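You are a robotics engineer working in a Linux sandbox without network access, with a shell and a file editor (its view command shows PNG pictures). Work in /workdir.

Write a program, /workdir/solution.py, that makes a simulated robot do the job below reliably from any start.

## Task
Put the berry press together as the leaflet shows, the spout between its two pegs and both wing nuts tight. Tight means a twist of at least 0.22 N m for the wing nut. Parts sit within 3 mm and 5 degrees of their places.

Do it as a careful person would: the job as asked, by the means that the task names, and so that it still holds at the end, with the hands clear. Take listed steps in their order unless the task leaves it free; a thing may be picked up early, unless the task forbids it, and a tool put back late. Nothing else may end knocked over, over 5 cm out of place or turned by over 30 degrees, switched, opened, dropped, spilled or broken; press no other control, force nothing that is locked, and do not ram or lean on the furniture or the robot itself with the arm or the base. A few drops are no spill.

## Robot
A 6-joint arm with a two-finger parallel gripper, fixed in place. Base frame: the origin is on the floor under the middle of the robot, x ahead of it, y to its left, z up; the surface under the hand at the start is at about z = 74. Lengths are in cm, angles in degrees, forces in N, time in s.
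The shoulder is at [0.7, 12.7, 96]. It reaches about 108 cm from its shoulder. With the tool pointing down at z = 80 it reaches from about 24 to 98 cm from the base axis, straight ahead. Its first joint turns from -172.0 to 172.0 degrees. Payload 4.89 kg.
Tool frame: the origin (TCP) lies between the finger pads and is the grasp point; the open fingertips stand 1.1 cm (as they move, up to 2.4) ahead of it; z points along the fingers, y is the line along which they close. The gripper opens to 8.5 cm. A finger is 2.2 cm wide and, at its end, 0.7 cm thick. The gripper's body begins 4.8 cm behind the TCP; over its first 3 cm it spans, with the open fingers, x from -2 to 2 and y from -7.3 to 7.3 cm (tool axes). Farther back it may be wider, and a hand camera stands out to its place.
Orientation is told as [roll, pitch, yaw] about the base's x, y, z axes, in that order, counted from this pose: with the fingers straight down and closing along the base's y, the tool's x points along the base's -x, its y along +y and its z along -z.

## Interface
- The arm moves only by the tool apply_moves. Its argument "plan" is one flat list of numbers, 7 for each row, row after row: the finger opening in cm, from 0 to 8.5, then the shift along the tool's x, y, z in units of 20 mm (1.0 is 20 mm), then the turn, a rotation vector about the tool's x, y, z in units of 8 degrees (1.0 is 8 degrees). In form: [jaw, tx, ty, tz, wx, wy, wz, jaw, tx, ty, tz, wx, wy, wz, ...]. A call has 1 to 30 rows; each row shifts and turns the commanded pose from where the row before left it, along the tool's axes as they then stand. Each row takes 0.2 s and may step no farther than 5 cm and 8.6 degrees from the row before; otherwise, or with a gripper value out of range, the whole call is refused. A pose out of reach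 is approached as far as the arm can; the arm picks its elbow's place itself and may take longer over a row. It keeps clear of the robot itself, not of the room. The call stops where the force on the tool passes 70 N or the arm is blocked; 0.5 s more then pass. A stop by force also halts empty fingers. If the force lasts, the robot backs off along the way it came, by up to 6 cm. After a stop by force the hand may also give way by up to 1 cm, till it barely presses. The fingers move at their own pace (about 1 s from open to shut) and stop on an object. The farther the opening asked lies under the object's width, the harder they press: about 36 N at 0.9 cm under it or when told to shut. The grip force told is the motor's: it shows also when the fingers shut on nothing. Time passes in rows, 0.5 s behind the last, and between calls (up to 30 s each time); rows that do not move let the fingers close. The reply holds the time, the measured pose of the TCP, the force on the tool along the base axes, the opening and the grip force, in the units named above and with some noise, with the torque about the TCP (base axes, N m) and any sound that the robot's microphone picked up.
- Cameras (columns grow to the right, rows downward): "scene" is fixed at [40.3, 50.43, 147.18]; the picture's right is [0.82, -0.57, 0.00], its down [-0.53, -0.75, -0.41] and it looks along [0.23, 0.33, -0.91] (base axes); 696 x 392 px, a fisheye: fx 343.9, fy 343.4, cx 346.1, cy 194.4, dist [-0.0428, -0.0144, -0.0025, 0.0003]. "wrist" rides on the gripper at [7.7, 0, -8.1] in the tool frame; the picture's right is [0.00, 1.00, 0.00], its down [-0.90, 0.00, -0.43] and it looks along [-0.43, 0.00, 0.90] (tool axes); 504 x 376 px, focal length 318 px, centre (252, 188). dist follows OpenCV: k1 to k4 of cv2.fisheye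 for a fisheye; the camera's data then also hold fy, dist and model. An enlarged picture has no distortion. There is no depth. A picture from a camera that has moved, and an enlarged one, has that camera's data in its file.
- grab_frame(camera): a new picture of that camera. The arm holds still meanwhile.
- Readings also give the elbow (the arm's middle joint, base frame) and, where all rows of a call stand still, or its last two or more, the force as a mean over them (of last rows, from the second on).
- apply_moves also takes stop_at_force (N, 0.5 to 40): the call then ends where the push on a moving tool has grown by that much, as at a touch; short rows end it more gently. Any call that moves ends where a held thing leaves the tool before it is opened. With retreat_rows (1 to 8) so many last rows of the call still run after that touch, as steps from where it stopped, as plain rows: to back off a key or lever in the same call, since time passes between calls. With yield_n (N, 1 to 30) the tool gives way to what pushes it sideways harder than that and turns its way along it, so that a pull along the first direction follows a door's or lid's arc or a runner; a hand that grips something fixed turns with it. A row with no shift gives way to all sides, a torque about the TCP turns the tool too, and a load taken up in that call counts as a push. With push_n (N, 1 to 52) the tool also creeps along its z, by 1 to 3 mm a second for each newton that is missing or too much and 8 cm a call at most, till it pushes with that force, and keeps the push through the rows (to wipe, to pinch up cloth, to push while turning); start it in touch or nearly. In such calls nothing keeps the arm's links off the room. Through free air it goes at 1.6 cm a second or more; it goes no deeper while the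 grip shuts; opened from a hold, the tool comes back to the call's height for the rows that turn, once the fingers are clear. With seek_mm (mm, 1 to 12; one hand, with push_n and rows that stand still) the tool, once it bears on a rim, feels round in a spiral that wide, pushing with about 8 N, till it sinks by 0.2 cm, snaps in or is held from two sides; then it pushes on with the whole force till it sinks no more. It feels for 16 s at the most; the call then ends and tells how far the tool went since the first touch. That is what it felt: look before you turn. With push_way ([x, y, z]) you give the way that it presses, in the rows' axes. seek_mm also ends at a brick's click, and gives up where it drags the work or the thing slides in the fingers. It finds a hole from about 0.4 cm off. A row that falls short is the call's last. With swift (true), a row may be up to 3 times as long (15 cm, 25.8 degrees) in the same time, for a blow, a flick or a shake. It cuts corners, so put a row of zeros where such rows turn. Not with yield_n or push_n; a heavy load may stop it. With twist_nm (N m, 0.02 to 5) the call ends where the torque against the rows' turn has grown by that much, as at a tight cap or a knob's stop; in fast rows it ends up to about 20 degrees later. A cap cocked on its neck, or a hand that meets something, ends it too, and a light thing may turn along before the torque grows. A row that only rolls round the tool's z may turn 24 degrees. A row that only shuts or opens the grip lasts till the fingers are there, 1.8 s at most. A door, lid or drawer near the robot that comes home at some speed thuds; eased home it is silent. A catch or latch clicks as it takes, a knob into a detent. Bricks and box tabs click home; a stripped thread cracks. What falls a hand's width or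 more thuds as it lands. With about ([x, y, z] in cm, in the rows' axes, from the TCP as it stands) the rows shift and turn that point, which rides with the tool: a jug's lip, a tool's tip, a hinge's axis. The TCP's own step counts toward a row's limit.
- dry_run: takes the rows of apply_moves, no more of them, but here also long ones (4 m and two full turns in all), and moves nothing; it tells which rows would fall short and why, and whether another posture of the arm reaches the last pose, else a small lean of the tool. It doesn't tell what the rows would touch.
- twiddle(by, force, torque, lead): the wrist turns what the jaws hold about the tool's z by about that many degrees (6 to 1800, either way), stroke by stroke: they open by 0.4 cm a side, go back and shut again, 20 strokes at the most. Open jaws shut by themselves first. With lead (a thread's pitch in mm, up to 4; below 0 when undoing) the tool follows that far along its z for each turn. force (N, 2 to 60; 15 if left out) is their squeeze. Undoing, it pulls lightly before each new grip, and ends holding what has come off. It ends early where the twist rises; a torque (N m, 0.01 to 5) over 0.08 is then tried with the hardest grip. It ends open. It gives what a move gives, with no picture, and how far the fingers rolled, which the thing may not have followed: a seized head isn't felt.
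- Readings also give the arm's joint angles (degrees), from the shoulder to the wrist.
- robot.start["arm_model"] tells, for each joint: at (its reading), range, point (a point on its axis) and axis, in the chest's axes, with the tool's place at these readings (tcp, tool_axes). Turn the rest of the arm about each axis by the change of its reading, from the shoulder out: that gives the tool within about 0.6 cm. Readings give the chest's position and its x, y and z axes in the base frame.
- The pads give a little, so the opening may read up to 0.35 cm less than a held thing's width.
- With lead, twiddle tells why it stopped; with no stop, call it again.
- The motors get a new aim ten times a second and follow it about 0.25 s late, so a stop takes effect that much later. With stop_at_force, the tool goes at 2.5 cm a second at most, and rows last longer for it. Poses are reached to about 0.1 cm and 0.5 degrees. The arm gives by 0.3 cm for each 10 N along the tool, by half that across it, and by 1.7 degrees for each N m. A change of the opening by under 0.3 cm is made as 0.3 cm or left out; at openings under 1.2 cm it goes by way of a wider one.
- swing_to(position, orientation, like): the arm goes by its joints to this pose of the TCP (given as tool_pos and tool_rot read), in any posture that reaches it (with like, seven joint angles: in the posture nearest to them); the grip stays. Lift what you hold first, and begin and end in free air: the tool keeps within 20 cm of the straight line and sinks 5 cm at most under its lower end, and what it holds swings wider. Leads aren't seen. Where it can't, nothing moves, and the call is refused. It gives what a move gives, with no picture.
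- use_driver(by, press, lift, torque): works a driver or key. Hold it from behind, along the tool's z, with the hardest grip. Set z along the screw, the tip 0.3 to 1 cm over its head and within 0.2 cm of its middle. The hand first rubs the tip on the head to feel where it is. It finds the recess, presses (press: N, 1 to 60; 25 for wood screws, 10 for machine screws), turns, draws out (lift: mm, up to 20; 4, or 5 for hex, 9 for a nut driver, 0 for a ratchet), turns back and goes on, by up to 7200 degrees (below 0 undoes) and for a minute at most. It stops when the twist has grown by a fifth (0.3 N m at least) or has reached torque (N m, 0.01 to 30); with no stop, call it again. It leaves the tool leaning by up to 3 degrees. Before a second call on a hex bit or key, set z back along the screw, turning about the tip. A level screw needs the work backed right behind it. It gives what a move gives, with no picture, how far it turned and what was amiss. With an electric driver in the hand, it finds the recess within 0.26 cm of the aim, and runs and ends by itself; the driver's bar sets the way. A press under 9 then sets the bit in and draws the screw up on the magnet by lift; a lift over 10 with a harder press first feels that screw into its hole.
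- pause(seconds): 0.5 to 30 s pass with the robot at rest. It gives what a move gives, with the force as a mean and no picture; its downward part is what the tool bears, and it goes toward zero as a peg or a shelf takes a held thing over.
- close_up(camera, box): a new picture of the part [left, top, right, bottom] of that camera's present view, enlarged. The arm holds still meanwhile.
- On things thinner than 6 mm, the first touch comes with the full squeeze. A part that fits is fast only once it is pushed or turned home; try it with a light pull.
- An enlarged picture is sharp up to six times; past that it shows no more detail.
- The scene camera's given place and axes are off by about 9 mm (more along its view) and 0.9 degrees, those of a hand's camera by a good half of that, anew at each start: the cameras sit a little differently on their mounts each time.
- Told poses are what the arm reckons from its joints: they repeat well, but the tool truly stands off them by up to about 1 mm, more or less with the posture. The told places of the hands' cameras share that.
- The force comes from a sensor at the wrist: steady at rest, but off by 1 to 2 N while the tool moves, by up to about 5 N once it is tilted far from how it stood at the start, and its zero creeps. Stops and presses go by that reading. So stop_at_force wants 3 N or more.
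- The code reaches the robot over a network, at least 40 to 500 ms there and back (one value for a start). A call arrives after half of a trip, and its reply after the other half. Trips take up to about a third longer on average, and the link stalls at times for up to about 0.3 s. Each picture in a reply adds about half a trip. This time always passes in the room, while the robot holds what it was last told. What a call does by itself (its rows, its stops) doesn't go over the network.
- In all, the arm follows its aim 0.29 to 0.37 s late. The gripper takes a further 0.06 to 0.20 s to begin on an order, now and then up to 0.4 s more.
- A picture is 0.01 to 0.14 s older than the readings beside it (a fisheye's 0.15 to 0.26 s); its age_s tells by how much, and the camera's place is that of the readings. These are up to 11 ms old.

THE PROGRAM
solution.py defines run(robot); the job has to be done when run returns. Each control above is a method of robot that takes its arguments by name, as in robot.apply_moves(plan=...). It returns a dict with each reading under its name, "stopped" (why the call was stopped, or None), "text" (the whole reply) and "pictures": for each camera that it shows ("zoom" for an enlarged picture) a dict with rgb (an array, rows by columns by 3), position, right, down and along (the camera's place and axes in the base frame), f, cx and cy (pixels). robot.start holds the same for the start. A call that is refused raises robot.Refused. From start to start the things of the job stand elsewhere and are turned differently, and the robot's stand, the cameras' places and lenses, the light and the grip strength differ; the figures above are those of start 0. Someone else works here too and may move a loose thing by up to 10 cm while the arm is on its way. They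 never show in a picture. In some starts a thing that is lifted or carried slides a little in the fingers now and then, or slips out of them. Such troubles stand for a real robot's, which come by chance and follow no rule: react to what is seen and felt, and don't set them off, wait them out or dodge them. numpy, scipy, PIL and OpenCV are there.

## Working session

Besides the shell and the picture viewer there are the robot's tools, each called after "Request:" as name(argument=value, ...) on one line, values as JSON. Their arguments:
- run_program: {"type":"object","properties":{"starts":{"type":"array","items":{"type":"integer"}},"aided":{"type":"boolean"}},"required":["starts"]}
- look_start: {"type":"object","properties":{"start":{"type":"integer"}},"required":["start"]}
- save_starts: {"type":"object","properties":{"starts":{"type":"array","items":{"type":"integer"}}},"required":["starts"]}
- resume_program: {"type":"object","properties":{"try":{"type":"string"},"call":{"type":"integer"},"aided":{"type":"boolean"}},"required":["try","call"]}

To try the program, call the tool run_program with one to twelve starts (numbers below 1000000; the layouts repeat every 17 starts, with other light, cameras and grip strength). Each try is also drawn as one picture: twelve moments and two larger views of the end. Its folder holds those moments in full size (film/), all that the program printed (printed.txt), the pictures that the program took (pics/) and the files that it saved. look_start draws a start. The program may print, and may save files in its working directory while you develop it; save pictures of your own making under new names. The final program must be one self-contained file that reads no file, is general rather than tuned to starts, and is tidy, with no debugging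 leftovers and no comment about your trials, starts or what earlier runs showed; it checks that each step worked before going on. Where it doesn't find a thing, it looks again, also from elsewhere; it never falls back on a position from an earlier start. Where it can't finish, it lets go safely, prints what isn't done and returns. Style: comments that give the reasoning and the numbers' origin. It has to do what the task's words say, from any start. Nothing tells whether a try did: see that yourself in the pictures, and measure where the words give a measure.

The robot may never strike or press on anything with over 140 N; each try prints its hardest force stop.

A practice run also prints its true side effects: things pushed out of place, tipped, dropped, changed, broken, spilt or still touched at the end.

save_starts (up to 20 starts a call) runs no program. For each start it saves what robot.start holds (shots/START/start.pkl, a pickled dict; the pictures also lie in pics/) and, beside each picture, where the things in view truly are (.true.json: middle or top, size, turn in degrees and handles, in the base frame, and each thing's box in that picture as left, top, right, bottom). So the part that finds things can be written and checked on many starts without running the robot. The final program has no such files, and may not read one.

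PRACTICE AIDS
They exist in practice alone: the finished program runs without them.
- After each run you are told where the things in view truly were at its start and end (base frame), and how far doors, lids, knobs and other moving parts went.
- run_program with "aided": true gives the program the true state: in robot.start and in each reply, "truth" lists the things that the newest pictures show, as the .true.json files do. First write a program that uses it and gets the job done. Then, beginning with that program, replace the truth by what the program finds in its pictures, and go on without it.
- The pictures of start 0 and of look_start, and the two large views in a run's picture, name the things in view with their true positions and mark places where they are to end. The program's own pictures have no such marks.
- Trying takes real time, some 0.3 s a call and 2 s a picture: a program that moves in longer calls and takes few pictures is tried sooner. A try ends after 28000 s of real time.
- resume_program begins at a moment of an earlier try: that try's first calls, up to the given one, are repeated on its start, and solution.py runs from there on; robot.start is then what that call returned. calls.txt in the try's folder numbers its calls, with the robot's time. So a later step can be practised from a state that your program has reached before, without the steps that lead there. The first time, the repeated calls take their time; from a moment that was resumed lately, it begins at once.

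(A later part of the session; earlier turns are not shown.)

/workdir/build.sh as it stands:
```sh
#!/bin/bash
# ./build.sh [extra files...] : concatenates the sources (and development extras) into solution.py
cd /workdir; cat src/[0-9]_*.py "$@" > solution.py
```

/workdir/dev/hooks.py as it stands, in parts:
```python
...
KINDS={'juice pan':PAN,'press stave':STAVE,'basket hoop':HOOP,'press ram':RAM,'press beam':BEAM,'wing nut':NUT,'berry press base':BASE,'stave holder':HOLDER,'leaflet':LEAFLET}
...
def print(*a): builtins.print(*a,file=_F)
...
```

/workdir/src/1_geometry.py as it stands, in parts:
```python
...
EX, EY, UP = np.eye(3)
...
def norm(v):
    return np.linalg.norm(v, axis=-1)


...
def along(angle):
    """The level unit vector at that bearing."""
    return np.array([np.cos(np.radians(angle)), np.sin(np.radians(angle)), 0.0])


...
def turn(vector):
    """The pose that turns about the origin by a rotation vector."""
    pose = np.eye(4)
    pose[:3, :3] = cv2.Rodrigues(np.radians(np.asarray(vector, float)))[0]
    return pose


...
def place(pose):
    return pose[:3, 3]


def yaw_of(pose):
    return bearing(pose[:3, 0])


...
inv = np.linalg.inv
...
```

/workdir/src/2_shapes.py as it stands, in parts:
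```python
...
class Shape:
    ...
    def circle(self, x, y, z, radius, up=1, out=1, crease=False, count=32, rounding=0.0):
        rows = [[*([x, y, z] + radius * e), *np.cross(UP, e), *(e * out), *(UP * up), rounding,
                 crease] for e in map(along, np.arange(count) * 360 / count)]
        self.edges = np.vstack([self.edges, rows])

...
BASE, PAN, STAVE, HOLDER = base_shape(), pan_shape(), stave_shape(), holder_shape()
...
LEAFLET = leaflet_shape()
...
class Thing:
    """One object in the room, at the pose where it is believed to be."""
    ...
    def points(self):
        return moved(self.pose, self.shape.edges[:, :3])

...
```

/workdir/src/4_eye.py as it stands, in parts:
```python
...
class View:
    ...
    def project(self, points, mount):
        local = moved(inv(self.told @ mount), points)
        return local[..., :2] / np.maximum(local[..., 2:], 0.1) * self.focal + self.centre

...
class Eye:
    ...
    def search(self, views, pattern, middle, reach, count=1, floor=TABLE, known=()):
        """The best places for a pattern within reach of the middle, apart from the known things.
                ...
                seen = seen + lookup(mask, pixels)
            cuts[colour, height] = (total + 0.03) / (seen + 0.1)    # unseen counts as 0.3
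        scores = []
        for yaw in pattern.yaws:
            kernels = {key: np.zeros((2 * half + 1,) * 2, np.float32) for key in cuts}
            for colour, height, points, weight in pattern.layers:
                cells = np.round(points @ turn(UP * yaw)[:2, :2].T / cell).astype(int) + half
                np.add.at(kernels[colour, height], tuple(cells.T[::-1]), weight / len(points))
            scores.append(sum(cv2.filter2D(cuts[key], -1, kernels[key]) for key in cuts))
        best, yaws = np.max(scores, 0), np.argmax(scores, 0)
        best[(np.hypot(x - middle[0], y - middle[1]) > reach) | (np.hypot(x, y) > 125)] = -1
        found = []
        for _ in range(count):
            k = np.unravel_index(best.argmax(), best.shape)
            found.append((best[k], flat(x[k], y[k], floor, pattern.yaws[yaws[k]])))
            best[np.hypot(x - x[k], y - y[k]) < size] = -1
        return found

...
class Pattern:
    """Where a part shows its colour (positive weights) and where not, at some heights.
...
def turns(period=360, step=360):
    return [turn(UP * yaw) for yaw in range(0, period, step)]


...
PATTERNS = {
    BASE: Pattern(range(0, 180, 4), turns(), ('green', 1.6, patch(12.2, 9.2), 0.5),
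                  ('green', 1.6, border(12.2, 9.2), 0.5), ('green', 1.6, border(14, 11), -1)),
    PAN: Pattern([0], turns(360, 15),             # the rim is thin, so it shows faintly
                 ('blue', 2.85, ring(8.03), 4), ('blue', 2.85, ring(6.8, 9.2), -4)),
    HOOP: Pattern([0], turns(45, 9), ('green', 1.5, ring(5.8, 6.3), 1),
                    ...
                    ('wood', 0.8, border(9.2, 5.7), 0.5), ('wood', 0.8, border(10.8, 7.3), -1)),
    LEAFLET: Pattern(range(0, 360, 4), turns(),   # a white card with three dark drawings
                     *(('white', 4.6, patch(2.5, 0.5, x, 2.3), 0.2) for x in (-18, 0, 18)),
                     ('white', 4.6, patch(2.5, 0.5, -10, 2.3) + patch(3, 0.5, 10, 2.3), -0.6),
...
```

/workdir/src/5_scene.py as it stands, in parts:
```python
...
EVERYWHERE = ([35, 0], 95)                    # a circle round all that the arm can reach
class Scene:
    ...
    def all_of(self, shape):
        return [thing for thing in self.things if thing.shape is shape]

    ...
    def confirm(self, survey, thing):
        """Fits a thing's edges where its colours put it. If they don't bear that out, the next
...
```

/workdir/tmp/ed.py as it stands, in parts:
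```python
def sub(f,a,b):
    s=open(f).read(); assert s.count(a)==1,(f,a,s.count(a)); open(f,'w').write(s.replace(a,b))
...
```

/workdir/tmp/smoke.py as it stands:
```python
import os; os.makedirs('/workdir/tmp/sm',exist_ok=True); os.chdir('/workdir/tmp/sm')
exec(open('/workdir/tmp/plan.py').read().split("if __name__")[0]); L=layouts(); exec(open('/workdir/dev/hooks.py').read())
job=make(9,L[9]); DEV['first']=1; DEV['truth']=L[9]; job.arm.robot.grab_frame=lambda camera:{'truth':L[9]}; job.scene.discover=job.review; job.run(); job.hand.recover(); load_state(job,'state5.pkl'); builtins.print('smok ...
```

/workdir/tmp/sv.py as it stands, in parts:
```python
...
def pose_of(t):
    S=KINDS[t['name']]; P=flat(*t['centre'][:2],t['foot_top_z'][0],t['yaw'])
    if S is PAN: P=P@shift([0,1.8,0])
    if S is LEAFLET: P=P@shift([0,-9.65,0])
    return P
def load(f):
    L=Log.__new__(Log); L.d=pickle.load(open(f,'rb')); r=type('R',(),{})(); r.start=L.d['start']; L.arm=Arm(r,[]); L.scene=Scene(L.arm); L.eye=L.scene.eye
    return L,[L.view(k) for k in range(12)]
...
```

```bash
cd /workdir/tmp && cat ed.py && cat > lf1.py <<'E'
from sv import *
def one(f):
    L,V=load(f); sc=L.scene; out=[]
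    T=[t for t in L.d['truth'] if 'leaf' in t['name']]
    k=int(f[3:-4])
    if not T: return k,None
    P=pose_of(T[0])
    sc.things[:]=[Thing(t['name'],KINDS[t['name']],pose_of(t)) for t in L.d['truth'] if t['name'] in KINDS and KINDS[t['name']] is not STAVE]
    sc.base=sc.holder=None
    lf=sc.all_of(LEAFLET)[0]
    (s,lf.pose),=L.eye.search(V,PATTERNS[LEAFLET],*EVERYWHERE,1)
    e0=inv(P)@lf.pose
    L.eye.mount=L.d['mount']
    ft=sc.fit_on_table; sup=[]
    def fot(v,t,*a): r=ft(v,t,*a); sup.append(round(float(r),2)); return r
    sc.fit_on_table=fot; sc.find=lambda t:sup.append('FIND')
    sc.confirm(V,lf)
    e=inv(P)@lf.pose
    return k,f'score {s:.2f} rough {e0[0,3]:.1f} {e0[1,3]:.1f} {yaw_of(e0):.0f} | fit {e[0,3]:.1f} {e[1,3]:.1f} {yaw_of(e):.0f} {sup}', norm(e[:2,3])>0.8 or abs(yaw_of(e))>2 or len(sup)>1
if __name__=='__main__':
    with Pool(2) as P:
        for r in P.imap(one,[f'sv/{k}.pkl' for k in sys.argv[1:]] or sorted(glob.glob('sv/*.pkl'))):
            if r[1] is None: print(r[0],'no truth')
            elif r[2] or sys.argv[1:]: print(r[0],r[0]%17,r[1],flush=True)
E
OMP_NUM_THREADS=1 python3 lf1.py
```

```text
def sub(f,a,b):
    s=open(f).read(); assert s.count(a)==1,(f,a,s.count(a)); open(f,'w').write(s.replace(a,b))
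def cut(f,a,z,b):
    """replace from a up to (not including) z"""
    s=open(f).read(); assert s.count(a)==1,(f,a,s.count(a)); i=s.index(a); j=s.index(z,i) if z else len(s); open(f,'w').write(s[:i]+b+s[j:])
G,H,A,E,S,J=('/workdir/src/'+n+'.py' for n in '1_geometry 2_shapes 3_arm 4_eye 5_scene 6_job'.split())
111 9 score 0.61 rough -0.7 -2.4 -5 | fit -0.7 -1.2 -5 [0.23, 0.23, 0.03]
128 no truth
179 no truth
9 no truth
```

```bash
cd /workdir/tmp && python3 - <<'E'
s=open('lf1.py').read()
s=s.replace("    if not T: return k,None\n","    if not T:\n        T=[t for t in pickle.load(open('sv/111.pkl','rb'))['truth'] if 'leaf' in t['name']]; L.d['truth']+=T\n")
open('lf1.py','w').write(s)
E
OMP_NUM_THREADS=1 python3 lf1.py 9 111 128 179; cat lg.py; cat > lf2.py <<'E'
from sv import *
k=sys.argv[1]
L,V=load(f'sv/{k}.pkl'); L.eye.mount=L.d['mount']
T=[t for t in pickle.load(open('sv/111.pkl','rb'))['truth'] if 'leaf' in t['name']]
lf=Thing('l',LEAFLET,pose_of(T[0]))
near=sorted(V,key=lambda v:norm(place(v.tool-lf.pose)))[:4]
ims=[]
for v in near:
    im=v.image.astype(np.uint8).copy()
    for p in v.project(lf.points(),L.eye.mount): cv2.circle(im,tuple(int(x) for x in np.clip(p,-1e4,1e4)),1,(255,0,0),-1)
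    ims.append(im)
cv2.imwrite('m.png',np.vstack([np.hstack(ims[:2]),np.hstack(ims[2:])])[...,::-1])
E
python3 lf2.py 179
```

```text
9 9 score 0.60 rough -0.0 -1.7 -5 | fit -0.0 0.2 -0 [0.79]
111 9 score 0.61 rough -0.7 -2.4 -5 | fit -0.7 -1.2 -5 [0.23, 0.23, 0.03]
128 9 score 0.61 rough -0.0 -1.7 -5 | fit -0.1 0.6 -0 [0.34, 0.82, 0.08]
179 9 score 0.48 rough -1.6 4.9 -173 | fit 0.1 2.8 174 [0.46, 0.55, 0.19]
import sys,time,glob,pickle,cv2,numpy as np
np.set_printoptions(suppress=True,precision=2,linewidth=170)
exec(''.join(open(f).read() for f in sorted(glob.glob('/workdir/src/[0-9]_*.py'))))
KINDS={'juice pan':PAN,'press stave':STAVE,'basket hoop':HOOP,'press ram':RAM,'press beam':BEAM,'wing nut':NUT,'berry press base':BASE,'stave holder':HOLDER,'leaflet':LEAFLET}
def mont(ims,n,name='/workdir/tmp/m.png',s=1):
    ims=[cv2.resize(i,(int(504*s),int(376*s)),interpolation=cv2.INTER_AREA if s<1 else cv2.INTER_CUBIC) for i in ims]
    while len(ims)%n: ims.append(ims[0]*0)
    cv2.imwrite(name,np.vstack([np.hstack(ims[k:k+n]) for k in range(0,len(ims),n)])[:,:,::-1])
class Log:
    def __init__(s,run):
        s.d=pickle.load(open(glob.glob(f'/workdir/runs/{run}/log.pkl')[0],'rb')); r=type('R',(),{})(); r.start=s.d['start']; s.arm=Arm(r,[]); s.eye=Eye(s.arm)
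    def view(s,k):
        e=s.d['views'][k]; v=View(dict(e['pic'],rgb=cv2.imdecode(e['pic']['rgb'],1)),e['tool'],e['gap']); v.truth=e['truth']; return v
    def fit(s,k,after=True):
        f=s.d['fits'][k]; s.eye.things[:]=[Thing(n,KINDS[kd],p) for n,kd,p in f['things']]; s.eye.mount=f['mount']; G=[s.eye.things[i] for i in f['group']]
        if after:
            for g,p in zip(G,f['result']): g.pose=p
        return f,[s.view(i) for i in f['views']],G
    def draw(s,v,ths,sc=1):
        eye=s.eye; im=cv2.resize(np.uint8(v.image),None,fx=sc,fy=sc,interpolation=cv2.INTER_CUBIC)
        for th in ths:
            oth=[q for o in eye.things if o is not th for q in o.planes()]
            P,A,O,C,X=eye.edge_marks(v,th,oth,.12); g=(C*np.exp(-.5*(O/X/1.5)**2)).max(1) if len(P) else []
            for p,q in zip(v.project(P,eye.mount),g): cv2.circle(im,tuple(int(((t+.5)*sc-.5)*16) for t in p),20,(0,255,255) if q>.5 else (255,0,0),-1,cv2.LINE_AA,4)
        return im
if __name__=='__main__':
    # lg.py run ncols scale f12 v30 ...
    L=Log(sys.argv[1]); I=[]; sc=float(sys.argv[3])
    for a in sys.argv[4:]:
        if a[0]=='v': I.append(np.uint8(L.view(int(a[1:])).image))
        else: f,V,G=L.fit(int(a[1:])); I+=[L.draw(v,G,max(sc,1)) for v in V]
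    mont(I,int(sys.argv[2]),s=sc)
```

View /workdir/tmp/m.png

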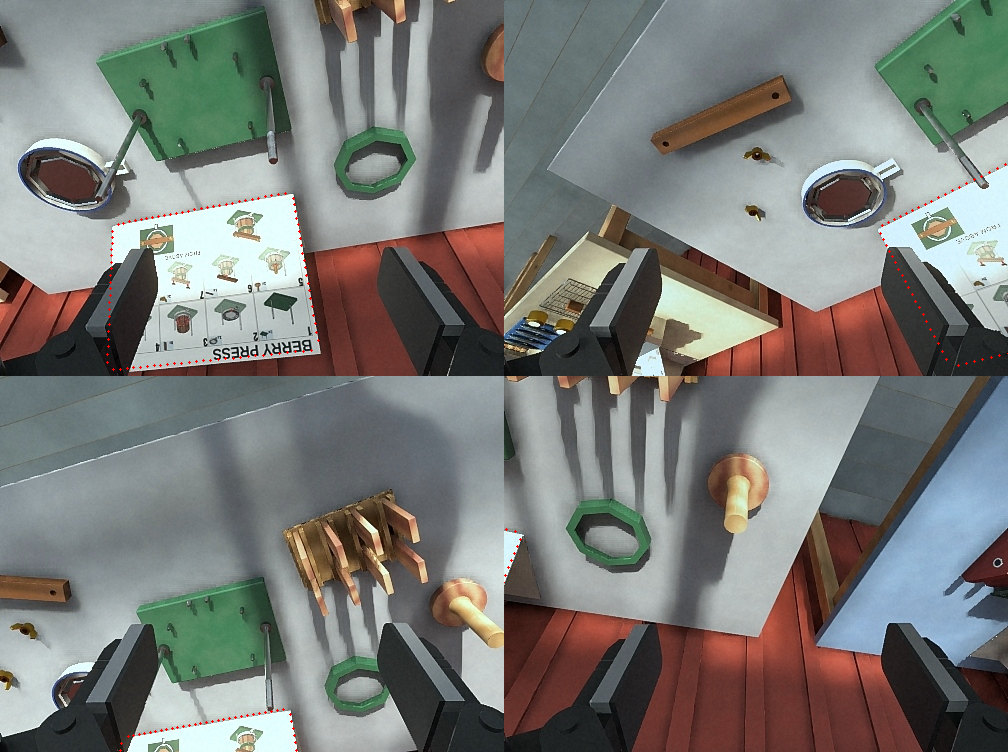

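```bash
cd /workdir/tmp && python3 - <<'E'
from ed import *
sub(E,"""            scores.append(sum(cv2.filter2D(cuts[key], -1, kernels[key]) for key in cuts))
""","""            scores.append(sum(cv2.filter2D(cuts[key], -1, kernels[key]) for key in cuts))
            if pattern is PATTERNS[LEAFLET]:  # its print shows only where it faces the robot
                scores[-1][np.dstack([x, y]) @ along(yaw - 90)[:2] > 0] = -1
""")
sub(E,"""    LEAFLET: Pattern(range(0, 360, 4), turns(),   # a white card with three dark drawings
""","""    LEAFLET: Pattern(range(0, 360, 4), [turn(UP * yaw) for yaw in (0, -5, 5)],
                     # a white card with three dark drawings
""")
E
OMP_NUM_THREADS=1 python3 lf1.py;  OMP_NUM_THREADS=1 python3 lf1.py 9 111 128 179
```

```text
9 9 score 0.60 rough -0.0 -1.7 -5 | fit -0.0 0.2 -0 [0.79]
111 9 score 0.61 rough -0.7 -2.4 -5 | fit -0.0 0.1 -0 [0.71]
128 9 score 0.61 rough -0.0 -1.7 -5 | fit -0.1 0.6 -0 [0.82]
179 9 score 0.48 rough -0.8 0.5 3 | fit -0.0 0.3 -0 [0.83]
```

```bash
cd /workdir && cat src/6_job.py
```

```text
# ---------------------------------------------------------------------------------------------
# Holding and placing
# ---------------------------------------------------------------------------------------------

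ATTEMPTS = 8                                  # for each step; a part can slip several times over
NEAR, LEVEL = 0.3, 5.0                        # the task's 3 mm and 5 degrees
FALLEN = 25.0                                 # up to this tilt, the usual grips take a part
HOVER = 6.0                                   # height over a grip from which it is checked
CLEAR = 2.2                                   # height over a seat's entry from which it is aimed at
PITCH = 0.15                                  # how far a nut sinks in one turn
THREAD_START = 19.9                           # over the table: a nut slides down the rod so far
TIGHT = 0.42                                  # N m at rest; the task's 0.22 plus the sensor's noise

# Places to try beside a seat. Each catches a part from 0.15 cm off, so they overlap.
PECKS = [(0, 0), (0.22, 0), (-0.22, 0), (0, 0.22), (0, -0.22), (0.44, 0), (-0.44, 0)]


class Grip:
    """A way to hold a part: the tool's pose in the part's frame, and the finger openings.

    tip is where the middle of the fingertips' edge goes when the tool is upright. A leaning
    tool is raised and put ahead, so that the lower corner of that edge takes its place.
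    width is the part's; before and after are the openings for coming and for letting go.
    """

    def __init__(self, tip, yaw, lean, width, before, after, cost=0.0, cant=np.eye(4)):
        slant = np.sin(np.radians(lean))
        tip = np.array(tip) + along(yaw) * 1.3 * slant + UP * 1.1 * abs(slant)
        self.pose = at(tip, cant @ tool_pose(0, 0, 0, yaw, lean)) @ shift(-UP * fingertip(width))
        self.width, self.before, self.after = width, before, after
        self.cost = cost + abs(lean) / 30
        self.way = UP                         # the side from which the hand comes
        self.swing = np.eye(4)                # how the part turns as the fingers shut on it
        self.kind = (width, round(yaw / 10), lean)


def leans(most):
    """A leaning tool reaches farther, and past what stands in the way."""
    return range(-most, most + 1, 15)


GRIPS = {
    # One finger deep in a stave's pocket and one outside: the rim alone gives too little hold.
    # Canted, the fingers bear where the pan's weight presses. Two grips lie aside, to miss a peg.
    PAN: [Grip(along(a) * 7.4 + along(a + 90) * aside + UP * 1.1, a + side, lean, 2.12, 2.5, 2.5,
               cost=abs(aside) / 4 + abs(lean) / 8, cant=turn(along(a + 90) * 8))
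          for a, aside in ((0, 0), (45, 0), (90, 0), (135, 0), (180, 0), (225, 0.5), (315, -0.5))
          for side in (90, -90) for lean in (0, 8, -8, 16, -16)],
    # By the faces, or by the edges where a rod leaves no room for a finger.
    STAVE: [Grip(UP * tip, yaw + side, lean, *openings, cost=(tip - 7.8) / 2 + yaw / 300)
            for yaw, openings in ((0, (1.0, 2.6, 1.8)), (90, (3.8, 4.8, 4.6)))
            for tip in (7.8, 8.7) for side in (0, 180) for lean in leans(15)],
    # By its wall, and not deep: the inner finger comes down on a stave's top.
    HOOP: [Grip(along(a) * 6.0 + UP * 1.3, a + side, lean, 1.3, 3.5, 2.4, cost=abs(lean) / 30)
           for a in range(0, 360, 45) for side in (90, -90) for lean in leans(15)],
    # By its stem, with the whole length of the pads.
    RAM: [Grip(UP * 8.4, yaw, lean, 3.2, 5.5, 4.5)
          for yaw in range(0, 360, 30) for lean in leans(30)],
    # Off its middle, so that the camera sees one of the holes.
    BEAM: [Grip(UP * 0.4 - along(yaw) * 4, yaw, lean, 3.6, 5.5, 5.0)
           for yaw in (0, 180) for lean in leans(30)],
    # By the hub, with the wings between the fingers; or by the wing tips.
    NUT: [*(Grip(UP * 0.38, yaw + off, lean, HUB_WIDTH, 3.8, 3.8, cost=abs(off) / 50)
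            for yaw in (0, 180) for off in (0, 22, -22) for lean in leans(45)),
          *(Grip(UP * 0.9, yaw, lean, 4.9, 6.2, 6.0, cost=1.0)
            for yaw in (90, 270) for lean in leans(45))],
}

# Where a part that has fallen over can be pinched: a point, the way across it, and the width.
PINCHES = {
    STAVE: [(UP * z, way, width) for z in (1.8, 5.5, 9.2) for way, width in ((EX, 3.8), (EY, 1.0))],
    BEAM: [([x, 0, 1.1], way, width) for x in (0, 4, -4) for way, width in ((EY, 3.6), (UP, 2.2))],
    RAM: [*((UP * z, along(a), 3.2) for z in (5.5, 8) for a in range(0, 180, 20)),
          ([4.0, 0, 0.95], UP, 1.9)],
    NUT: [(UP * 2.0, EX, 4.8), (UP * 0.9, UP, 1.8)],
}
# Tilts at which these may be let go: their middles are then still over their feet. A nut is
# always left tilted, since the fingers have to stand upright to catch its lower wing.
RIGHTS_ITSELF = {NUT: [20], RAM: [0, 30], BEAM: [0, 40]}


def rescue_grips(part):
    """Grips from above on a part that has fallen over. At best the fingers are canted to lie
    flat on its faces. Level ones need less room, and the part then turns between them."""
    grips, body = [], Solids(part.shape.solids)
    for point, way, width in PINCHES.get(part.shape, []) if tilt_of(part.pose) > FALLEN else []:
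        point, way = moved(part.pose, point), part.pose[:3, :3] @ way
        slope = np.degrees(np.arcsin(way[2]))
        deepest = min(1.5, point[2] - part.corners()[:, 2].min() - 0.08)
        depths = {deepest, min(deepest, 0.4), -0.5} if part.shape in (STAVE, BEAM) else {deepest}
        cants = {0, slope} if 5 < abs(slope) < 35 and part.shape is not NUT else {0}
        if disc := part.shape is RAM and width < 2:     # canted the other way, they reach farther
            cants |= {-slope, -1.7 * slope}
        spares = (1.8, 0.6)                   # of the opening; the narrow one fits beside a wall
        for angle, depth, side, lean, spare in product(cants, depths, (90, -90), leans(60), spares):
            cant, askew = turn(along(bearing(way) - 90) * angle), abs(slope - angle)
            if askew > 60 or depth < 0 and width > 3:
                continue
            grip = Grip(point - cant[:3, 2] * depth, bearing(way) + side, lean, width,
                        min(width + spare + askew / 25, 6.6), width + 1.2,
                        abs(angle) / 30 + askew / 15 - depth - spare, cant)
            grip.pose, grip.way = inv(part.pose) @ grip.pose, cant[:3, 2] @ part.pose[:3, :3]
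            if disc:
                swing = turn(along(bearing(way) - 90) * (angle - slope))
                grip.swing = inv(part.pose) @ at(point, swing) @ shift(-point) @ part.pose
            palm = hand_balls(width)
            palm = palm[palm[:, 2] < -4]
            if (body.distance(moved(grip.pose, palm[:, :3])) > palm[:, 3]).all():
                grips.append(grip)
    return grips


class Seat:
    """Where a part goes: poses that are all as good, in the frame of the thing that bears it.

    entry is how far over its seat the part first meets something, force the push (N) that tells
    a stop, and slack how much higher than its seat it may stop. The fingers may come close to
    the things in brushed. A seat with play takes a part that is that far aside and only partly
    home, to be brought home in another way. ledges are poses of the part on a flat place
    near the seat, where its foot can be felt for.
    """

    def __init__(self, bearer, poses, entry, force, slack=0.5, brushed=(), play=0.0, ledges=()):
        self.bearer, self.poses, self.entry, self.ledges = bearer, poses, entry, ledges
        self.force, self.slack, self.brushed, self.play = force, slack, list(brushed), play

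    def pose(self, index=0, height=0.0):
        return shift(UP * height) @ self.bearer.pose @ self.poses[index]

    def nearest(self, part):
        return min(map(self.pose, range(len(self.poses))),
                   key=lambda pose: norm(rotvec(part.pose @ inv(pose))))

    def miss(self, part):
        """The step from its place to the part's middle."""
        middle = part.middle()
        return middle - moved(self.nearest(part) @ inv(part.pose), middle)

    def holds(self, part):
        miss, tilt = self.miss(part), tilt_of(part.pose)
        if self.play:
            return norm(miss[:2]) < self.play and miss[2] < self.slack and tilt < 2 * LEVEL
        return norm(miss) < NEAR and tilt < LEVEL


Choice = namedtuple('Choice', 'score grip index')


class Hand:
    """Takes parts and puts them down."""

    def __init__(self, scene):
        self.scene, self.arm, self.eye = scene, scene.arm, scene.eye
        self.grip = None                      # the one in use
        self.failures = []                    # grips that went wrong; others are tried first

    def ease(self, poses, obstacles, opening):
        """How comfortably the hand fits at these poses: up to 2, and below 0 if it doesn't."""
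        room = min(self.arm.room(pose, obstacles, opening) for pose in poses)
        return min(room, 1) + min(map(self.arm.ease, poses)) if room > 0.05 else -np.inf

    def roomiest(self, options, skip, opening):
        """Of some lists of poses, the one that leaves the hand most room."""
        obstacles = self.arm.obstacles(skip)
        scores = [self.ease(poses, obstacles, opening) for poses in options]
        if max(scores) < 0:
            raise NoWay('there is no room for the hand')
        return options[np.argmax(scores)]

    def choose(self, part, seat, grips):
        """The grip and the index of the seat's pose that leave most room at both ends."""
        obstacles = self.arm.obstacles([part], floor=0)
        at_seat = self.arm.obstacles([part] + seat.brushed, floor=0)
        best = Choice(-np.inf, None, None)
        for grip in grips:
            poses = [part.pose @ shift(grip.way * height) @ grip.pose for height in (0, HOVER)]
            taking = 0 if self.arm.held else self.ease(poses, obstacles, grip.before)
            taking -= grip.cost + 0.5 * self.failures.count(grip.kind)
            holding = inv(grip.swing) @ grip.pose
            for index in range(len(seat.poses)):
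                if taking + 2 > best.score:
                    poses = [seat.pose(index, z) @ holding for z in (0, seat.entry + CLEAR)]
                    score = taking + self.ease(poses, at_seat, grip.after)
                    if score > best.score:
                        best = Choice(score, grip, index)
        return best if best.grip else None

    def take(self, part, grip):
        """Checks the part's place from close by, comes down by feel, grips it and lifts it."""
        arm, way = self.arm, part.pose[:3, :3] @ grip.way
        self.grip = grip
        arm.travel(shift(way * HOVER) @ part.pose @ grip.pose)
        arm.grip(grip.before)
        if self.eye.best_fit([self.eye.zoom(part.points())], [part], [part.pose],
                             (0.5, 0.5, 0, 0, 0, 0 if part.shape is RAM else 4)) < TRACKED:
            if part in self.scene.stock:      # from now on it is looked for apart from its holder
                self.scene.forget(part)
            raise Setback(f'the {part.name} is not where it was')
        grasp = part.pose @ grip.pose
        arm.settle(shift(way * 3) @ grasp)
        if not arm.touch(grasp, 7, 0.3):
            arm.settle(grasp, 0.08)
        short = (place(arm.pose) - place(grasp)) @ way
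        self.scene.forget(part)
        if short > 0.3:
            raise Setback(f'the fingers met something over the {part.name}')
        try:
            arm.grip(0.0)
        except Setback:                       # a part that turns between the fingers ends the call
            arm.grip(0.0)
        if arm.gap < 0.6 or grip in GRIPS[part.shape] and abs(arm.gap - grip.width) > PADS_GIVE:
            arm.grip(grip.before)
            raise Setback(f'the fingers missed the {part.name}')
        arm.held, arm.hold = part, inv(shift(way * short) @ grasp) @ part.pose @ grip.swing
        arm.width = arm.gap if np.allclose(grip.swing, np.eye(4)) else min(arm.gap, grip.width)
        arm.rise(4.0, 1.2)

    def aim_at(self, seat, index, slide=2.5):
        """Hovers over the seat, and looks at it and at the part until the two are in line. The
        part may have slid so far; as a rule, by most of the pads' length."""
        arm, scene, part = self.arm, self.scene, self.arm.held
        for look in range(4):
            goal = seat.pose(index, seat.entry + CLEAR) @ inv(arm.hold)
            if look == 0 or norm(place(goal) - place(arm.aim)) > 1.5:
                arm.travel(goal, 3.0)
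            else:
                arm.move(goal, 1.0)
            wide = self.eye.snap()
            scene.fit_held([self.eye.zoom(part.points(), 1.5)], slide)
            if seat.bearer in scene.press and scene.track([wide], seat.bearer) < GONE:
                raise Setback(f'the {seat.bearer.name} is not where it was')
            wanted = moved(seat.pose(index, seat.entry + CLEAR), part.shape.edges[:, :3])
            if norm(part.points() - wanted).max() < 0.45:
                return

    def gauge(self, seat, hold):
        """Feels on a ledge how far the part has slid from an earlier hold. From above, the
        camera can miss that by 1 cm, and a stop on a rim would then pass for one in the seat."""
        arm = self.arm
        deepest = (arm.pose @ (hold - arm.hold))[2, 3] + 0.6      # if it hasn't slid at all
        options = [[shift(UP * z) @ seat.bearer.pose @ ledge @ inv(arm.hold)
                    for z in (CLEAR, -deepest)] for ledge in seat.ledges]
        above, below = self.roomiest(options, [], arm.gap)
        arm.travel(above, 2.0)
        if not arm.touch(below, seat.force):
            raise Setback(f'the {arm.held.name} meets nothing where it should')
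        slid = (arm.pose - below)[2, 3] - 0.6
        arm.hold = inv(arm.pose) @ shift(-UP * slid) @ arm.pose @ hold
        arm.rise(CLEAR, 1.0)

    def put(self, seat, index):
        """Lowers the held part into its seat, by feel, and lets go only when it is down.

        Where it meets a rim, it is lifted a little and tried beside that place; if that is in
        vain too, it is looked at anew.
        """
        arm, part = self.arm, self.arm.held
        for again in range(3):
            hold = arm.hold
            self.aim_at(seat, index)
            if seat.ledges and (again or abs(arm.hold - hold)[2, 3] > 0.25):
                self.gauge(seat, hold)
                self.aim_at(seat, index, 0.05)
            short = seat.entry
            for x, y in PECKS:
                aside = shift([x, y, 0]) @ inv(arm.hold)
                arm.settle(seat.pose(index, short + 0.5) @ aside)
                arm.touch(seat.pose(index, -0.6) @ aside, seat.force)
                short = part.pose[2, 3] - seat.pose(index)[2, 3]
                if short < seat.slack:
                    part.pose = seat.pose(index)
                    return self.release()
                arm.rise(0.5)
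            print(f'The {part.name} stopped {short:.1f} cm short of its place.')
< truncated lines 275-422 >
...f(shape)[0]

    def install(self, part, seat):
        """Brings a part to its seat, and sees that it is there: at a glance, or failing that
        from all sides."""
        scene = self.scene
        self.seats[part] = seat
        self.hand.bring(part, seat)
        if part.shape is STAVE and self.in_place(part, [scene.eye.zoom(part.points())]):
            return
        if not self.in_place(part, scene.inspect([part])):
            scene.forget(part)
            raise Setback(f'the {part.name} is not in its place')

    def in_place(self, part, views):
        return self.scene.measure(views, part) and self.seats[part].holds(part)

    def fit_pan(self):
        """The pegs, 1.6 cm high, let the pan down only with its spout between the close two."""
        self.install(self.one(PAN), Seat(self.scene.base, [shift(UP * PLATE_TOP)], 1.6, 8))

    def fit_stave(self, angle):
        """Takes a stave that has gone astray, if there is one, before those in the holder."""
        scene, pan = self.scene, self.one(PAN)
        middle = along(angle) * POCKET_RADIUS + UP * POCKET_FLOOR
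        seat = Seat(pan, [flat(*middle, angle + side) for side in (90, -90)], 2.3, 6, 0.75,
                    play=0.5, ledges=[flat(0, 0, RAM_SEAT, yaw) for yaw in range(0, 360, 45)])
        staves = scene.all_of(STAVE)
        there = [stave for stave in staves if stave in scene.press and norm(seat.miss(stave)) < 2]
        astray = [stave for stave in staves if stave not in scene.stock + scene.press]
        self.install((there + astray + scene.stock)[0], seat)

    def count_staves(self):
        """One stave may have upset another, so all are looked at before the hoop hides them."""
        scene = self.scene
        views = scene.inspect(scene.press[1:], 34)
        for stave in [stave for stave in scene.all_of(STAVE)
                      if stave not in scene.press or not self.in_place(stave, views)]:
            self.install(stave, self.seats[stave])

    def on_axis(self, height, step):
        """Poses over the pan, halfway to the base's axis: the pegs give it 0.2 cm of play."""
        x, y, _ = place(inv(self.one(PAN).pose) @ self.scene.base.pose) / 2
        return [flat(x, y, height, yaw) for yaw in range(0, 360, step)]

    def fit_hoop(self):
        """The inner finger lands on a stave before the hoop is down; it sinks the rest."""
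        hoop = self.one(HOOP)
        seat = Seat(self.one(PAN), self.on_axis(POCKET_FLOOR + HOOP_SEAT, 45),
                    STAVE_LENGTH - HOOP_SEAT, 10, 1.8, self.scene.all_of(STAVE), 1.2)
        self.seats[hoop] = seat
        self.hand.bring(hoop, seat)
        self.seat_hoop(hoop, seat)

    def seat_hoop(self, hoop, seat):
        """The hoop binds on one stave before it is home. Let go, it tips away from that stave
        and takes it along; and staves that lean in stay so under its weight."""
        scene, staves = self.scene, self.scene.all_of(STAVE)
        for attempt in range(7):
            views = scene.inspect([hoop])
            if scene.measure(views, seat.bearer) and self.push_pan_back(0.1 + 0.03 * attempt):
                continue
            seat.poses = self.on_axis(POCKET_FLOOR + HOOP_SEAT, 45)
            home = seat.nearest(hoop)
            tipped = [home @ shift(along(a) * -0.8 + UP * 0.45) @ turn(along(a - 90) * 5)
                      for a in range(0, 360, 45)]
            if not scene.measure(views, hoop, [home] + tipped):
                scene.forget(hoop)
                raise Setback('the hoop is not on the staves')
            for stave in staves:
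                scene.measure(views, stave)
            top = [along(a) * 6.0 + UP * 2.3 for a in range(0, 360, 45)]
            here, there = moved(hoop.pose, top), moved(home, top)
            high, off = (here - there)[:, 2].argmax(), (here - there).mean(0) * [1, 1, 0]
            leaning = max(tilt_of(stave.pose) for stave in staves)
            if here[high, 2] > there[high, 2] + 0.25:
                self.press_down(here[high], there[high, 2], [hoop] + staves)
            elif max(norm(off), leaning / 10) < 0.15 + 0.02 * attempt:     # 0.1 cm for a degree
                return
            elif attempt and norm(off) > 0.15:    # it springs back unless it is pressed anew
                ahead = (here @ off).argmax()
                self.press_down(here[ahead], there[ahead, 2], [hoop] + staves)
            hoop.pose = home
            self.spread(home)
        raise Setback('the hoop does not settle on the staves')

    def push_pan_back(self, allowed):
        """Towards its spout the pegs give the pan nearly 3 mm of play, and the hoop's push can
        take it there. The shut fingertips, 1.1 cm from middle to edge, then push the spout's end
        back to its place. Tells whether they did."""
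        arm, base, pan = self.arm, self.scene.base, self.one(PAN)
        if place(inv(base.pose) @ pan.pose)[1] > -allowed:
            return False
        ends = moved(base.pose, [[0, -SPOUT_END - off, PLATE_TOP + 0.6] for off in (1, 0)])
        options = [[tool_pose(*end, yaw_of(base.pose) + 90, lean) @ shift([1.1, 0, -fingertip(0)])
                    for end in ends] for lean in (0, 15)]
        with suppress(NoWay):                 # the pan is within its 3 mm as it is
            beside, home = self.hand.roomiest(options, [pan], 0)
            arm.travel(shift(UP * 14) @ beside)
            arm.grip(0.0)
            arm.travel(beside, 2.0)
            arm.touch(home, 25, 0.15)
            arm.settle(home)
            arm.move(beside, 1.0)
            return True
        return False

    def press_down(self, point, height, skip):
        """Presses a point of a part down to that height with the shut fingertips. The arm gives,
        so an aim that lies 1.5 cm deeper makes a push of about 25 N."""
        arm = self.arm
        above, below = self.hand.roomiest(
            [[tool_pose(*point[:2], z, yaw, lean) @ shift(-UP * fingertip(0))
              for z in (point[2] + 1, height - 1.5)]
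             for lean in (0, 6, -6, 12, -12) for yaw in range(0, 360, 30)], skip, 0)
        arm.travel(shift(UP * 7) @ above)
        arm.grip(0.0)
        arm.settle(above)
        arm.follow(arm.line(above, below, 0.15, 2.0) + [below] * 4, stop_at_force=30)
        arm.rise(5.0, 1.5)

    def spread(self, home):
        """Sets each pair of staves upright, with the backs of the fingers on the basket's axis.

        Opened by 8.35 cm they span a little more than the 10.4 cm between two upright staves.
        They go round and back again, since the hoop drags some along as it finds the middle.
        """
        middle, turning = moved(home, UP * 2.1), (0, 45, 90, 135, 90, 45, 0)
        rounds = [[tool_pose(*middle, yaw_of(home) + first - angle) for angle in turning]
                  for first in range(0, 360, 45)]
        self.work_in_basket(rounds, 5.0, 8.35)

    def work_in_basket(self, rounds, idle, busy):
        """Lowers the fingers into the basket at the idle opening. At each pose of the handiest
        of the rounds, they go to the busy opening and back."""
        arm, inner = self.arm, [part for part in self.scene.press if part is not self.scene.base]
        poses = self.hand.roomiest(rounds, inner, max(idle, busy))
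        arm.travel(shift(UP * 5) @ poses[0])
        arm.grip(idle)
        if arm.touch(poses[0], 6, 0.5):
            raise Setback('the fingers met something in the basket')
        for pose in poses:
            arm.settle(pose)
            try:
                arm.grip(busy)
            finally:
                arm.grip(idle)
        arm.rise(5.0, 1.5)

    def fit_ram(self):
        """The ram has 0.3 cm of play in the basket. Where it has come to stand well aside, the
        fingers shut on its stem once more, and so push it to the middle."""
        ram, seat = self.one(RAM), Seat(self.one(PAN), self.on_axis(RAM_SEAT, 30), 9.5, 6, play=0.7)
        for attempt in range(4):
            self.install(ram, seat)
            miss = seat.miss(ram)
            if max(norm(miss[:2]), tilt_of(ram.pose) / 20) < 0.14 + 0.03 * attempt:
                return
            stem = moved(seat.pose(), UP * (RAM_HEIGHT - 1.2))
            self.work_in_basket([[tool_pose(*stem, bearing(miss) + side)] for side in (90, -90)],
                                5.0, 0.0)
        raise Setback('the ram does not stand in the middle')

    def fit_beam(self):
        """Its two holes go over the rods, and it comes to rest on the ram."""
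        poses = [flat(0, 0, BEAM_SEAT, yaw) for yaw in (0, 180)]
        self.install(self.one(BEAM), Seat(self.scene.base, poses, ROD_TOP - BEAM_SEAT, 6))

    def nut_seat(self, k, height):
        poses = [flat((ROD_X, -ROD_X)[k], 0, height, yaw) for yaw in range(0, 360, 20)]
        return Seat(self.scene.base, poses, ROD_TOP - height, 5, 1.0, [self.scene.base], 0.35)

    def fit_nut(self, k):
        """Sets a nut on its rod and runs it down to the beam. It isn't tightened yet: the beam
        rocks on the ram, so one nut alone would only tip it."""
        nut, seat = self.scene.all_of(NUT)[k], self.nut_seat(k, BEAM_SEAT + BEAM_HEIGHT)
        self.seats[nut] = seat
        self.hand.bring(nut, self.nut_seat(k, THREAD_START))
        tight = False                         # the second nut meets the beam as the first left it
        for _ in range(3):
            height = self.nut_height(nut)
            if height < (0.25 if tight else 0.1):
                return
            tight = self.screw(nut, height / PITCH * 360)
        raise Setback('a wing nut does not go down its rod')

    def nut_height(self, nut):
        """Looks at a nut on its rod; tells how far it is over its place."""
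        scene, views = self.scene, self.scene.inspect([nut], 24)
        if not scene.measure(views, nut, [nut.pose @ t for t in turns(180, 15)]):
            scene.forget(nut)
            raise Setback('a wing nut is not on its rod')
        seat = self.seats[nut].pose()
        nut.pose = flat(*place(seat)[:2], nut.pose[2, 3], yaw_of(nut.pose))
        return nut.pose[2, 3] - seat[2, 3]

    def screw(self, nut, angle):
        """Turns a nut clockwise by up to the angle, in half turns. Tells whether it is tight."""
        arm, beam_top = self.arm, self.seats[nut].pose()[2, 3]

        def grasp(yaw):                       # the fingertips stay 0.5 cm clear of the beam
            return tool_pose(*place(nut.pose)[:2], max(nut.pose[2, 3] + 2.8, beam_top + 2.95), yaw)

        wound_back = arm.linkage.heading(grasp(0)) + 75     # leaves the last joint half a turn
        yaw = wound_back + wrap(yaw_of(nut.pose) - wound_back, 180)
        arm.travel(shift(UP * 3.5) @ grasp(yaw))
        arm.grip(6.0)                         # wider than the wings, so that it can turn back
        arm.settle(shift(UP * 2.5) @ grasp(yaw))
        if arm.touch(grasp(yaw), 6):
            raise Setback('the fingers met something over a wing nut')
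        while True:
            arm.settle(grasp(yaw), 0.07)
            start = arm.roll
            room = ROLL_LIMIT - 21 - start    # a stop by torque comes up to 20 degrees late
            try:
                tight = self.stroke(min(angle, 180, room), nut.pose[2, 3] - beam_top < 0.25)
            finally:
                turned = arm.roll - start
                nut.pose = nut.pose @ flat(0, 0, -PITCH * turned / 360, -turned)
                arm.grip(6.0)
            angle, yaw = angle - turned, yaw - turned
            if tight or angle < 10:
                arm.rise(4.0, 1.5)
                return tight
            arm.twist(-180, 0, 22.5)
            yaw += 180

    def stroke(self, angle, gently):
        """Grips the nut and turns it. Where the torque rises, it goes on in small steps till
        the torque that remains at rest says that the nut is tight."""
        arm, idle = self.arm, self.arm.reading['ft_torque'][2]
        arm.grip(0.0)
        if abs(arm.gap - HUB_WIDTH) > PADS_GIVE + 0.1:
            raise Setback('the fingers missed a wing nut')
        if arm.twist(angle, PITCH, 6 if gently else 18, twist_nm=0.3):
            while arm.roll < ROLL_LIMIT - 11:
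                if abs(arm.rest()['ft_torque'][2] - idle) >= TIGHT:
                    return True
                arm.twist(7, PITCH, 3.5)
        return False

    def tighten(self):
        """The beam rocks on the ram, so the nuts get a turn each, back and forth, and stay level.
        The one that was tight first is tried once more after the other."""
        self.scene.find(self.scene.base)
        nuts, tight = self.scene.all_of(NUT), 0
        for k in range(1, 12):
            tight = tight + 1 if self.screw(nuts[k % 2], min(180 * k, 360)) else 0
            if tight == 3:
                return
        raise Setback('the wing nuts do not get tight')

    def review(self):
        """A last look at the whole press, which also takes the hand well clear of it."""
        scene = self.scene
        scene.find(scene.base)
        views = scene.inspect(scene.press[1:], 38)
        for part, seat in self.seats.items():
            seen = scene.measure(views, part)
            distance, angle = norm(seat.miss(part)), tilt_of(part.pose)
            if seen and (distance > NEAR or angle > LEVEL):
                raise Setback(f'a {part.name} is {distance:.2f} cm and {angle:.0f} degrees off')

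    def steps(self):
        """The staves that face the rods come first: they need the room beside them."""
        return ([('find the parts', self.scene.discover), ('put the pan on', self.fit_pan)]
                + [('stand the staves in', self.fit_stave, angle)
                   for angle in (0, 180, 90, 45, 135, 225, 315, 270)]
                + [('stand the staves in', self.count_staves), ('put the hoop on', self.fit_hoop),
                   ('put the ram in', self.fit_ram), ('put the beam on', self.fit_beam)]
                + [('run the wing nuts on', self.fit_nut, k) for k in (0, 1)]
                + [('tighten the wing nuts', self.tighten),
                   ('see that every part is in its place', self.review)])

    def persist(self, step, *arguments):
        """Tries a step till it works; tells whether it did."""
        for attempt in range(ATTEMPTS):
            try:
                if attempt:
                    self.hand.recover()
                step(*arguments)
                return True
            except (Setback, self.arm.robot.Refused) as setback:
                print(f'Setback: {setback}.')
        return False

    def run(self):
        steps = self.steps()
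        while steps and self.persist(*steps[0][1:]):
            steps.pop(0)
        if steps:
            self.persist(self.hand.recover)
            print('Not done: ' + ', '.join(dict.fromkeys(step[0] for step in steps)) + '.')
        else:
            print('The press is together and both wing nuts are tight.')


def run(robot):
    Job(robot).run()
```

```bash
cd /workdir/tmp && python3 - <<'E'
from ed import *
sub(E,"""    LEAFLET: Pattern(range(0, 360, 4), [turn(UP * yaw) for yaw in (0, -5, 5)],
                     # a white card with three dark drawings
""","""    # A white card with three dark drawings.
    LEAFLET: Pattern(range(0, 360, 4), [turn(UP * yaw) for yaw in (0, -5, 5)],
""")
E
cd /workdir && ./build.sh dev/hooks.py && OMP_NUM_THREADS=1 python3 tmp/smoke.py; awk 'length>100' src/*.py; mkdir -p bak/092 && cp src/*.py bak/092/; sed -n 275,422p src/6_job.py
```

```text
smoke ok 5446
            arm.rise(seat.entry + CLEAR - short - 0.5, 1.0)
        raise Setback(f'the {part.name} does not go in')

    def release(self):
        """Opens just enough, and takes the fingers up past the part's top."""
        arm = self.arm
        arm.let_go(self.grip.after)
        self.grip = None
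        back = arm.aim @ shift(-UP * 3)       # a finger that leans far may lie under the part
        if tilt_of(arm.aim @ DOWN) > 35 and arm.linkage.solve(back):
            arm.move(back, 1.0)
        arm.rise(4.5, 1.5)

    def free_spots(self, part):
        """Seats on the table, best first: upright; so little tilted that the part falls on its
        foot; and as it is, but turned round. Each has the three free spots that are handiest."""
        obstacles, corners = self.arm.obstacles([part], floor=0), np.vstack(part.shape.corners)
        flips = [np.eye(4)] + [end_over_end(part.shape)] * (part.shape in (STAVE, BEAM))
        spots = np.array(self.scene.spots)    # handy is: in mid reach, roomy, and near by
        room = np.minimum(obstacles.distance(spots + UP * 10), 15)
        far = np.abs(norm(spots[:, :2]) - 72) / 2 + 0.3 * norm(spots - place(part.pose))
        spots = spots[np.argsort(far - room)]
        for remaining in RIGHTS_ITSELF.get(part.shape, [0]) + [180]:
            attitudes = []
            for lean in (lean_of((part.pose @ flip)[:3, 2]) for flip in flips):
                pose = turn(-unit(lean) * max(norm(lean) - remaining, 0)) @ part.pose
                attitudes.append(shift(-moved(pose, corners).mean(0)) @ pose)
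            options = ([part.on_table(flat(*spot, 180 * (remaining == 180)) @ t @ attitude)
                        for t in turns(360, 30) for attitude in attitudes] for spot in spots)
            free = ([pose for pose in poses
                     if obstacles.distance(moved(pose, part.shape.edges[:, :3])).min() > 3]
                    for poses in options)
            poses = sum(islice(filter(None, free), 3), [])
            yield Seat(Thing('table', Shape(), np.eye(4)), poses, 1.5, 6, 1.5)

    def make_handy(self, part, seat):
        """Sets a part that has fallen over or lies awkwardly where it can be taken with ease."""
        lying = part.pose
        for spots in self.free_spots(part):
            if tilt_of(lying) < FALLEN:       # only spots from which it gets to its seat will do
                scores = []
                for part.pose in spots.poses:
                    choice = self.choose(part, seat, GRIPS[part.shape])
                    scores.append(choice.score if choice else -np.inf)
                part.pose = lying
                spots.poses = [pose for pose, score in zip(spots.poses, scores)
                               if score > max(scores) - 1]
            if choice := self.choose(part, spots, GRIPS[part.shape] + rescue_grips(part)):
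                self.take(part, choice.grip)
                return self.put(spots, choice.index)
        self.nudge(part)

    def nudge(self, part):
        """Pushes a part that cannot be held by 8 cm, with the shut fingertips: to where there is
        more room beside it and over it, and rather towards the robot and the table's middle."""
        arm, points, middle = self.arm, part.points(), part.middle()
        others, low = arm.obstacles([part], floor=0), part.corners()[:, 2].min()

        def gain(way):
            end = middle + 8 * way
            room = min(others.distance(points + 8 * way).min(), 4)
            room += min(others.distance(end[None] + UP * 12)[0], 8) / 2
            astray = norm(np.array(self.scene.spots) - end).min() + max(norm(end[:2]), 75)
            return room - astray / 4

        for way in sorted(map(along, range(0, 360, 15)), key=gain, reverse=True):
            if min(others.distance(points + far * way).min() for far in (2, 5, 8)) < -0.3:
                continue
            in_line = np.abs((points - middle) @ np.cross(UP, way)) < 1.1
            behind = ((points[in_line] - middle) @ way).min() - 1.8
            tips = [np.r_[(middle + (behind + far) * way)[:2], low + height]
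                    for far, height in ((0, HOVER), (0, 0.25), (4, 0.25), (8.7, 0.25))]
            options = [[Grip(tip, yaw, lean, 0, 0, 0).pose for tip in tips]
                       for lean in (0, 20, 40, 60) for yaw in range(0, 360, 30)]
            with suppress(NoWay):
                above, start, _, end = self.roomiest(options, [part], 0)
                arm.grip(0.0)
                arm.travel(above)
                if arm.touch(start, 6):
                    raise Setback(f'the fingers met something beside the {part.name}')
                arm.touch(end, 10, 0.5)
                arm.rise(HOVER, 1.5)
                part.pose = shift(8 * way) @ part.pose
                return self.scene.forget(part)
        raise Setback(f'there is no way to hold the {part.name}')

    def park(self):
        """Puts the held part on a free spot, or failing that on whatever is under it."""
        arm, part = self.arm, self.arm.held
        for spots in self.free_spots(part):
            if choice := self.choose(part, spots, [self.grip]):
                with suppress(NoWay):
                    return self.put(spots, choice.index)
        arm.touch(shift(-UP * 0.5) @ part.on_table(part.pose) @ inv(arm.hold), 6)
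        self.release()

    def withdraw(self):
        """Goes straight up till the hand, and what it holds, are clear of everything."""
        arm = self.arm
        for _ in range(5):
            room = arm.room(arm.aim, arm.obstacles(), max(arm.jaw, arm.gap), arm.cargo())
            if room > MARGINS[1] or arm.linkage.solve(shift(UP * 3) @ arm.aim) is None:
                return
            arm.rise(3.0, 1.5)

    def recover(self):
        """After a setback: takes the hand up, empties it, and trusts no earlier look."""
        if self.grip:
            self.failures.append(self.grip.kind)
        self.scene.seen.clear()
        self.withdraw()
        if self.arm.held is not None:
            self.park()
        self.grip = None

    def bring(self, part, seat):
        """Brings a part to its seat on the press, unless it is there already."""
        scene = self.scene
        scene.find(scene.base)
        if part in scene.press:
            return
        if part.shape is STAVE:
            scene.find(scene.holder)
        for _ in range(4):
            scene.find(part)
            if seat.holds(part):
                return scene.press.append(part)
            if choice := self.choose(part, seat, GRIPS[part.shape]):
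                self.take(part, choice.grip)
                self.put(seat, choice.index)
                return scene.press.append(part)
            self.make_handy(part, seat)
        raise Setback(f'there is no way to bring the {part.name} to its place')


# ---------------------------------------------------------------------------------------------
# The steps of the leaflet
# ---------------------------------------------------------------------------------------------

class Job:
    def __init__(self, robot):
        self.arm = Arm(robot, [])
        self.scene = Scene(self.arm)
        self.hand = Hand(self.scene)
        self.seats = {}                       # of the parts that have been given one

    def one(self, shape):
        return self.scene.all_of(shape)[0]
```

```bash
cd /workdir && ./build.sh && python3 -c "import ast;ast.parse(open('solution.py').read())" && grep -n -i -E "truth|pickle|open\(|debug|dev\b" solution.py; wc -l solution.py; cp solution.py bak/092/solution.py
```

```text
2166 solution.py
```

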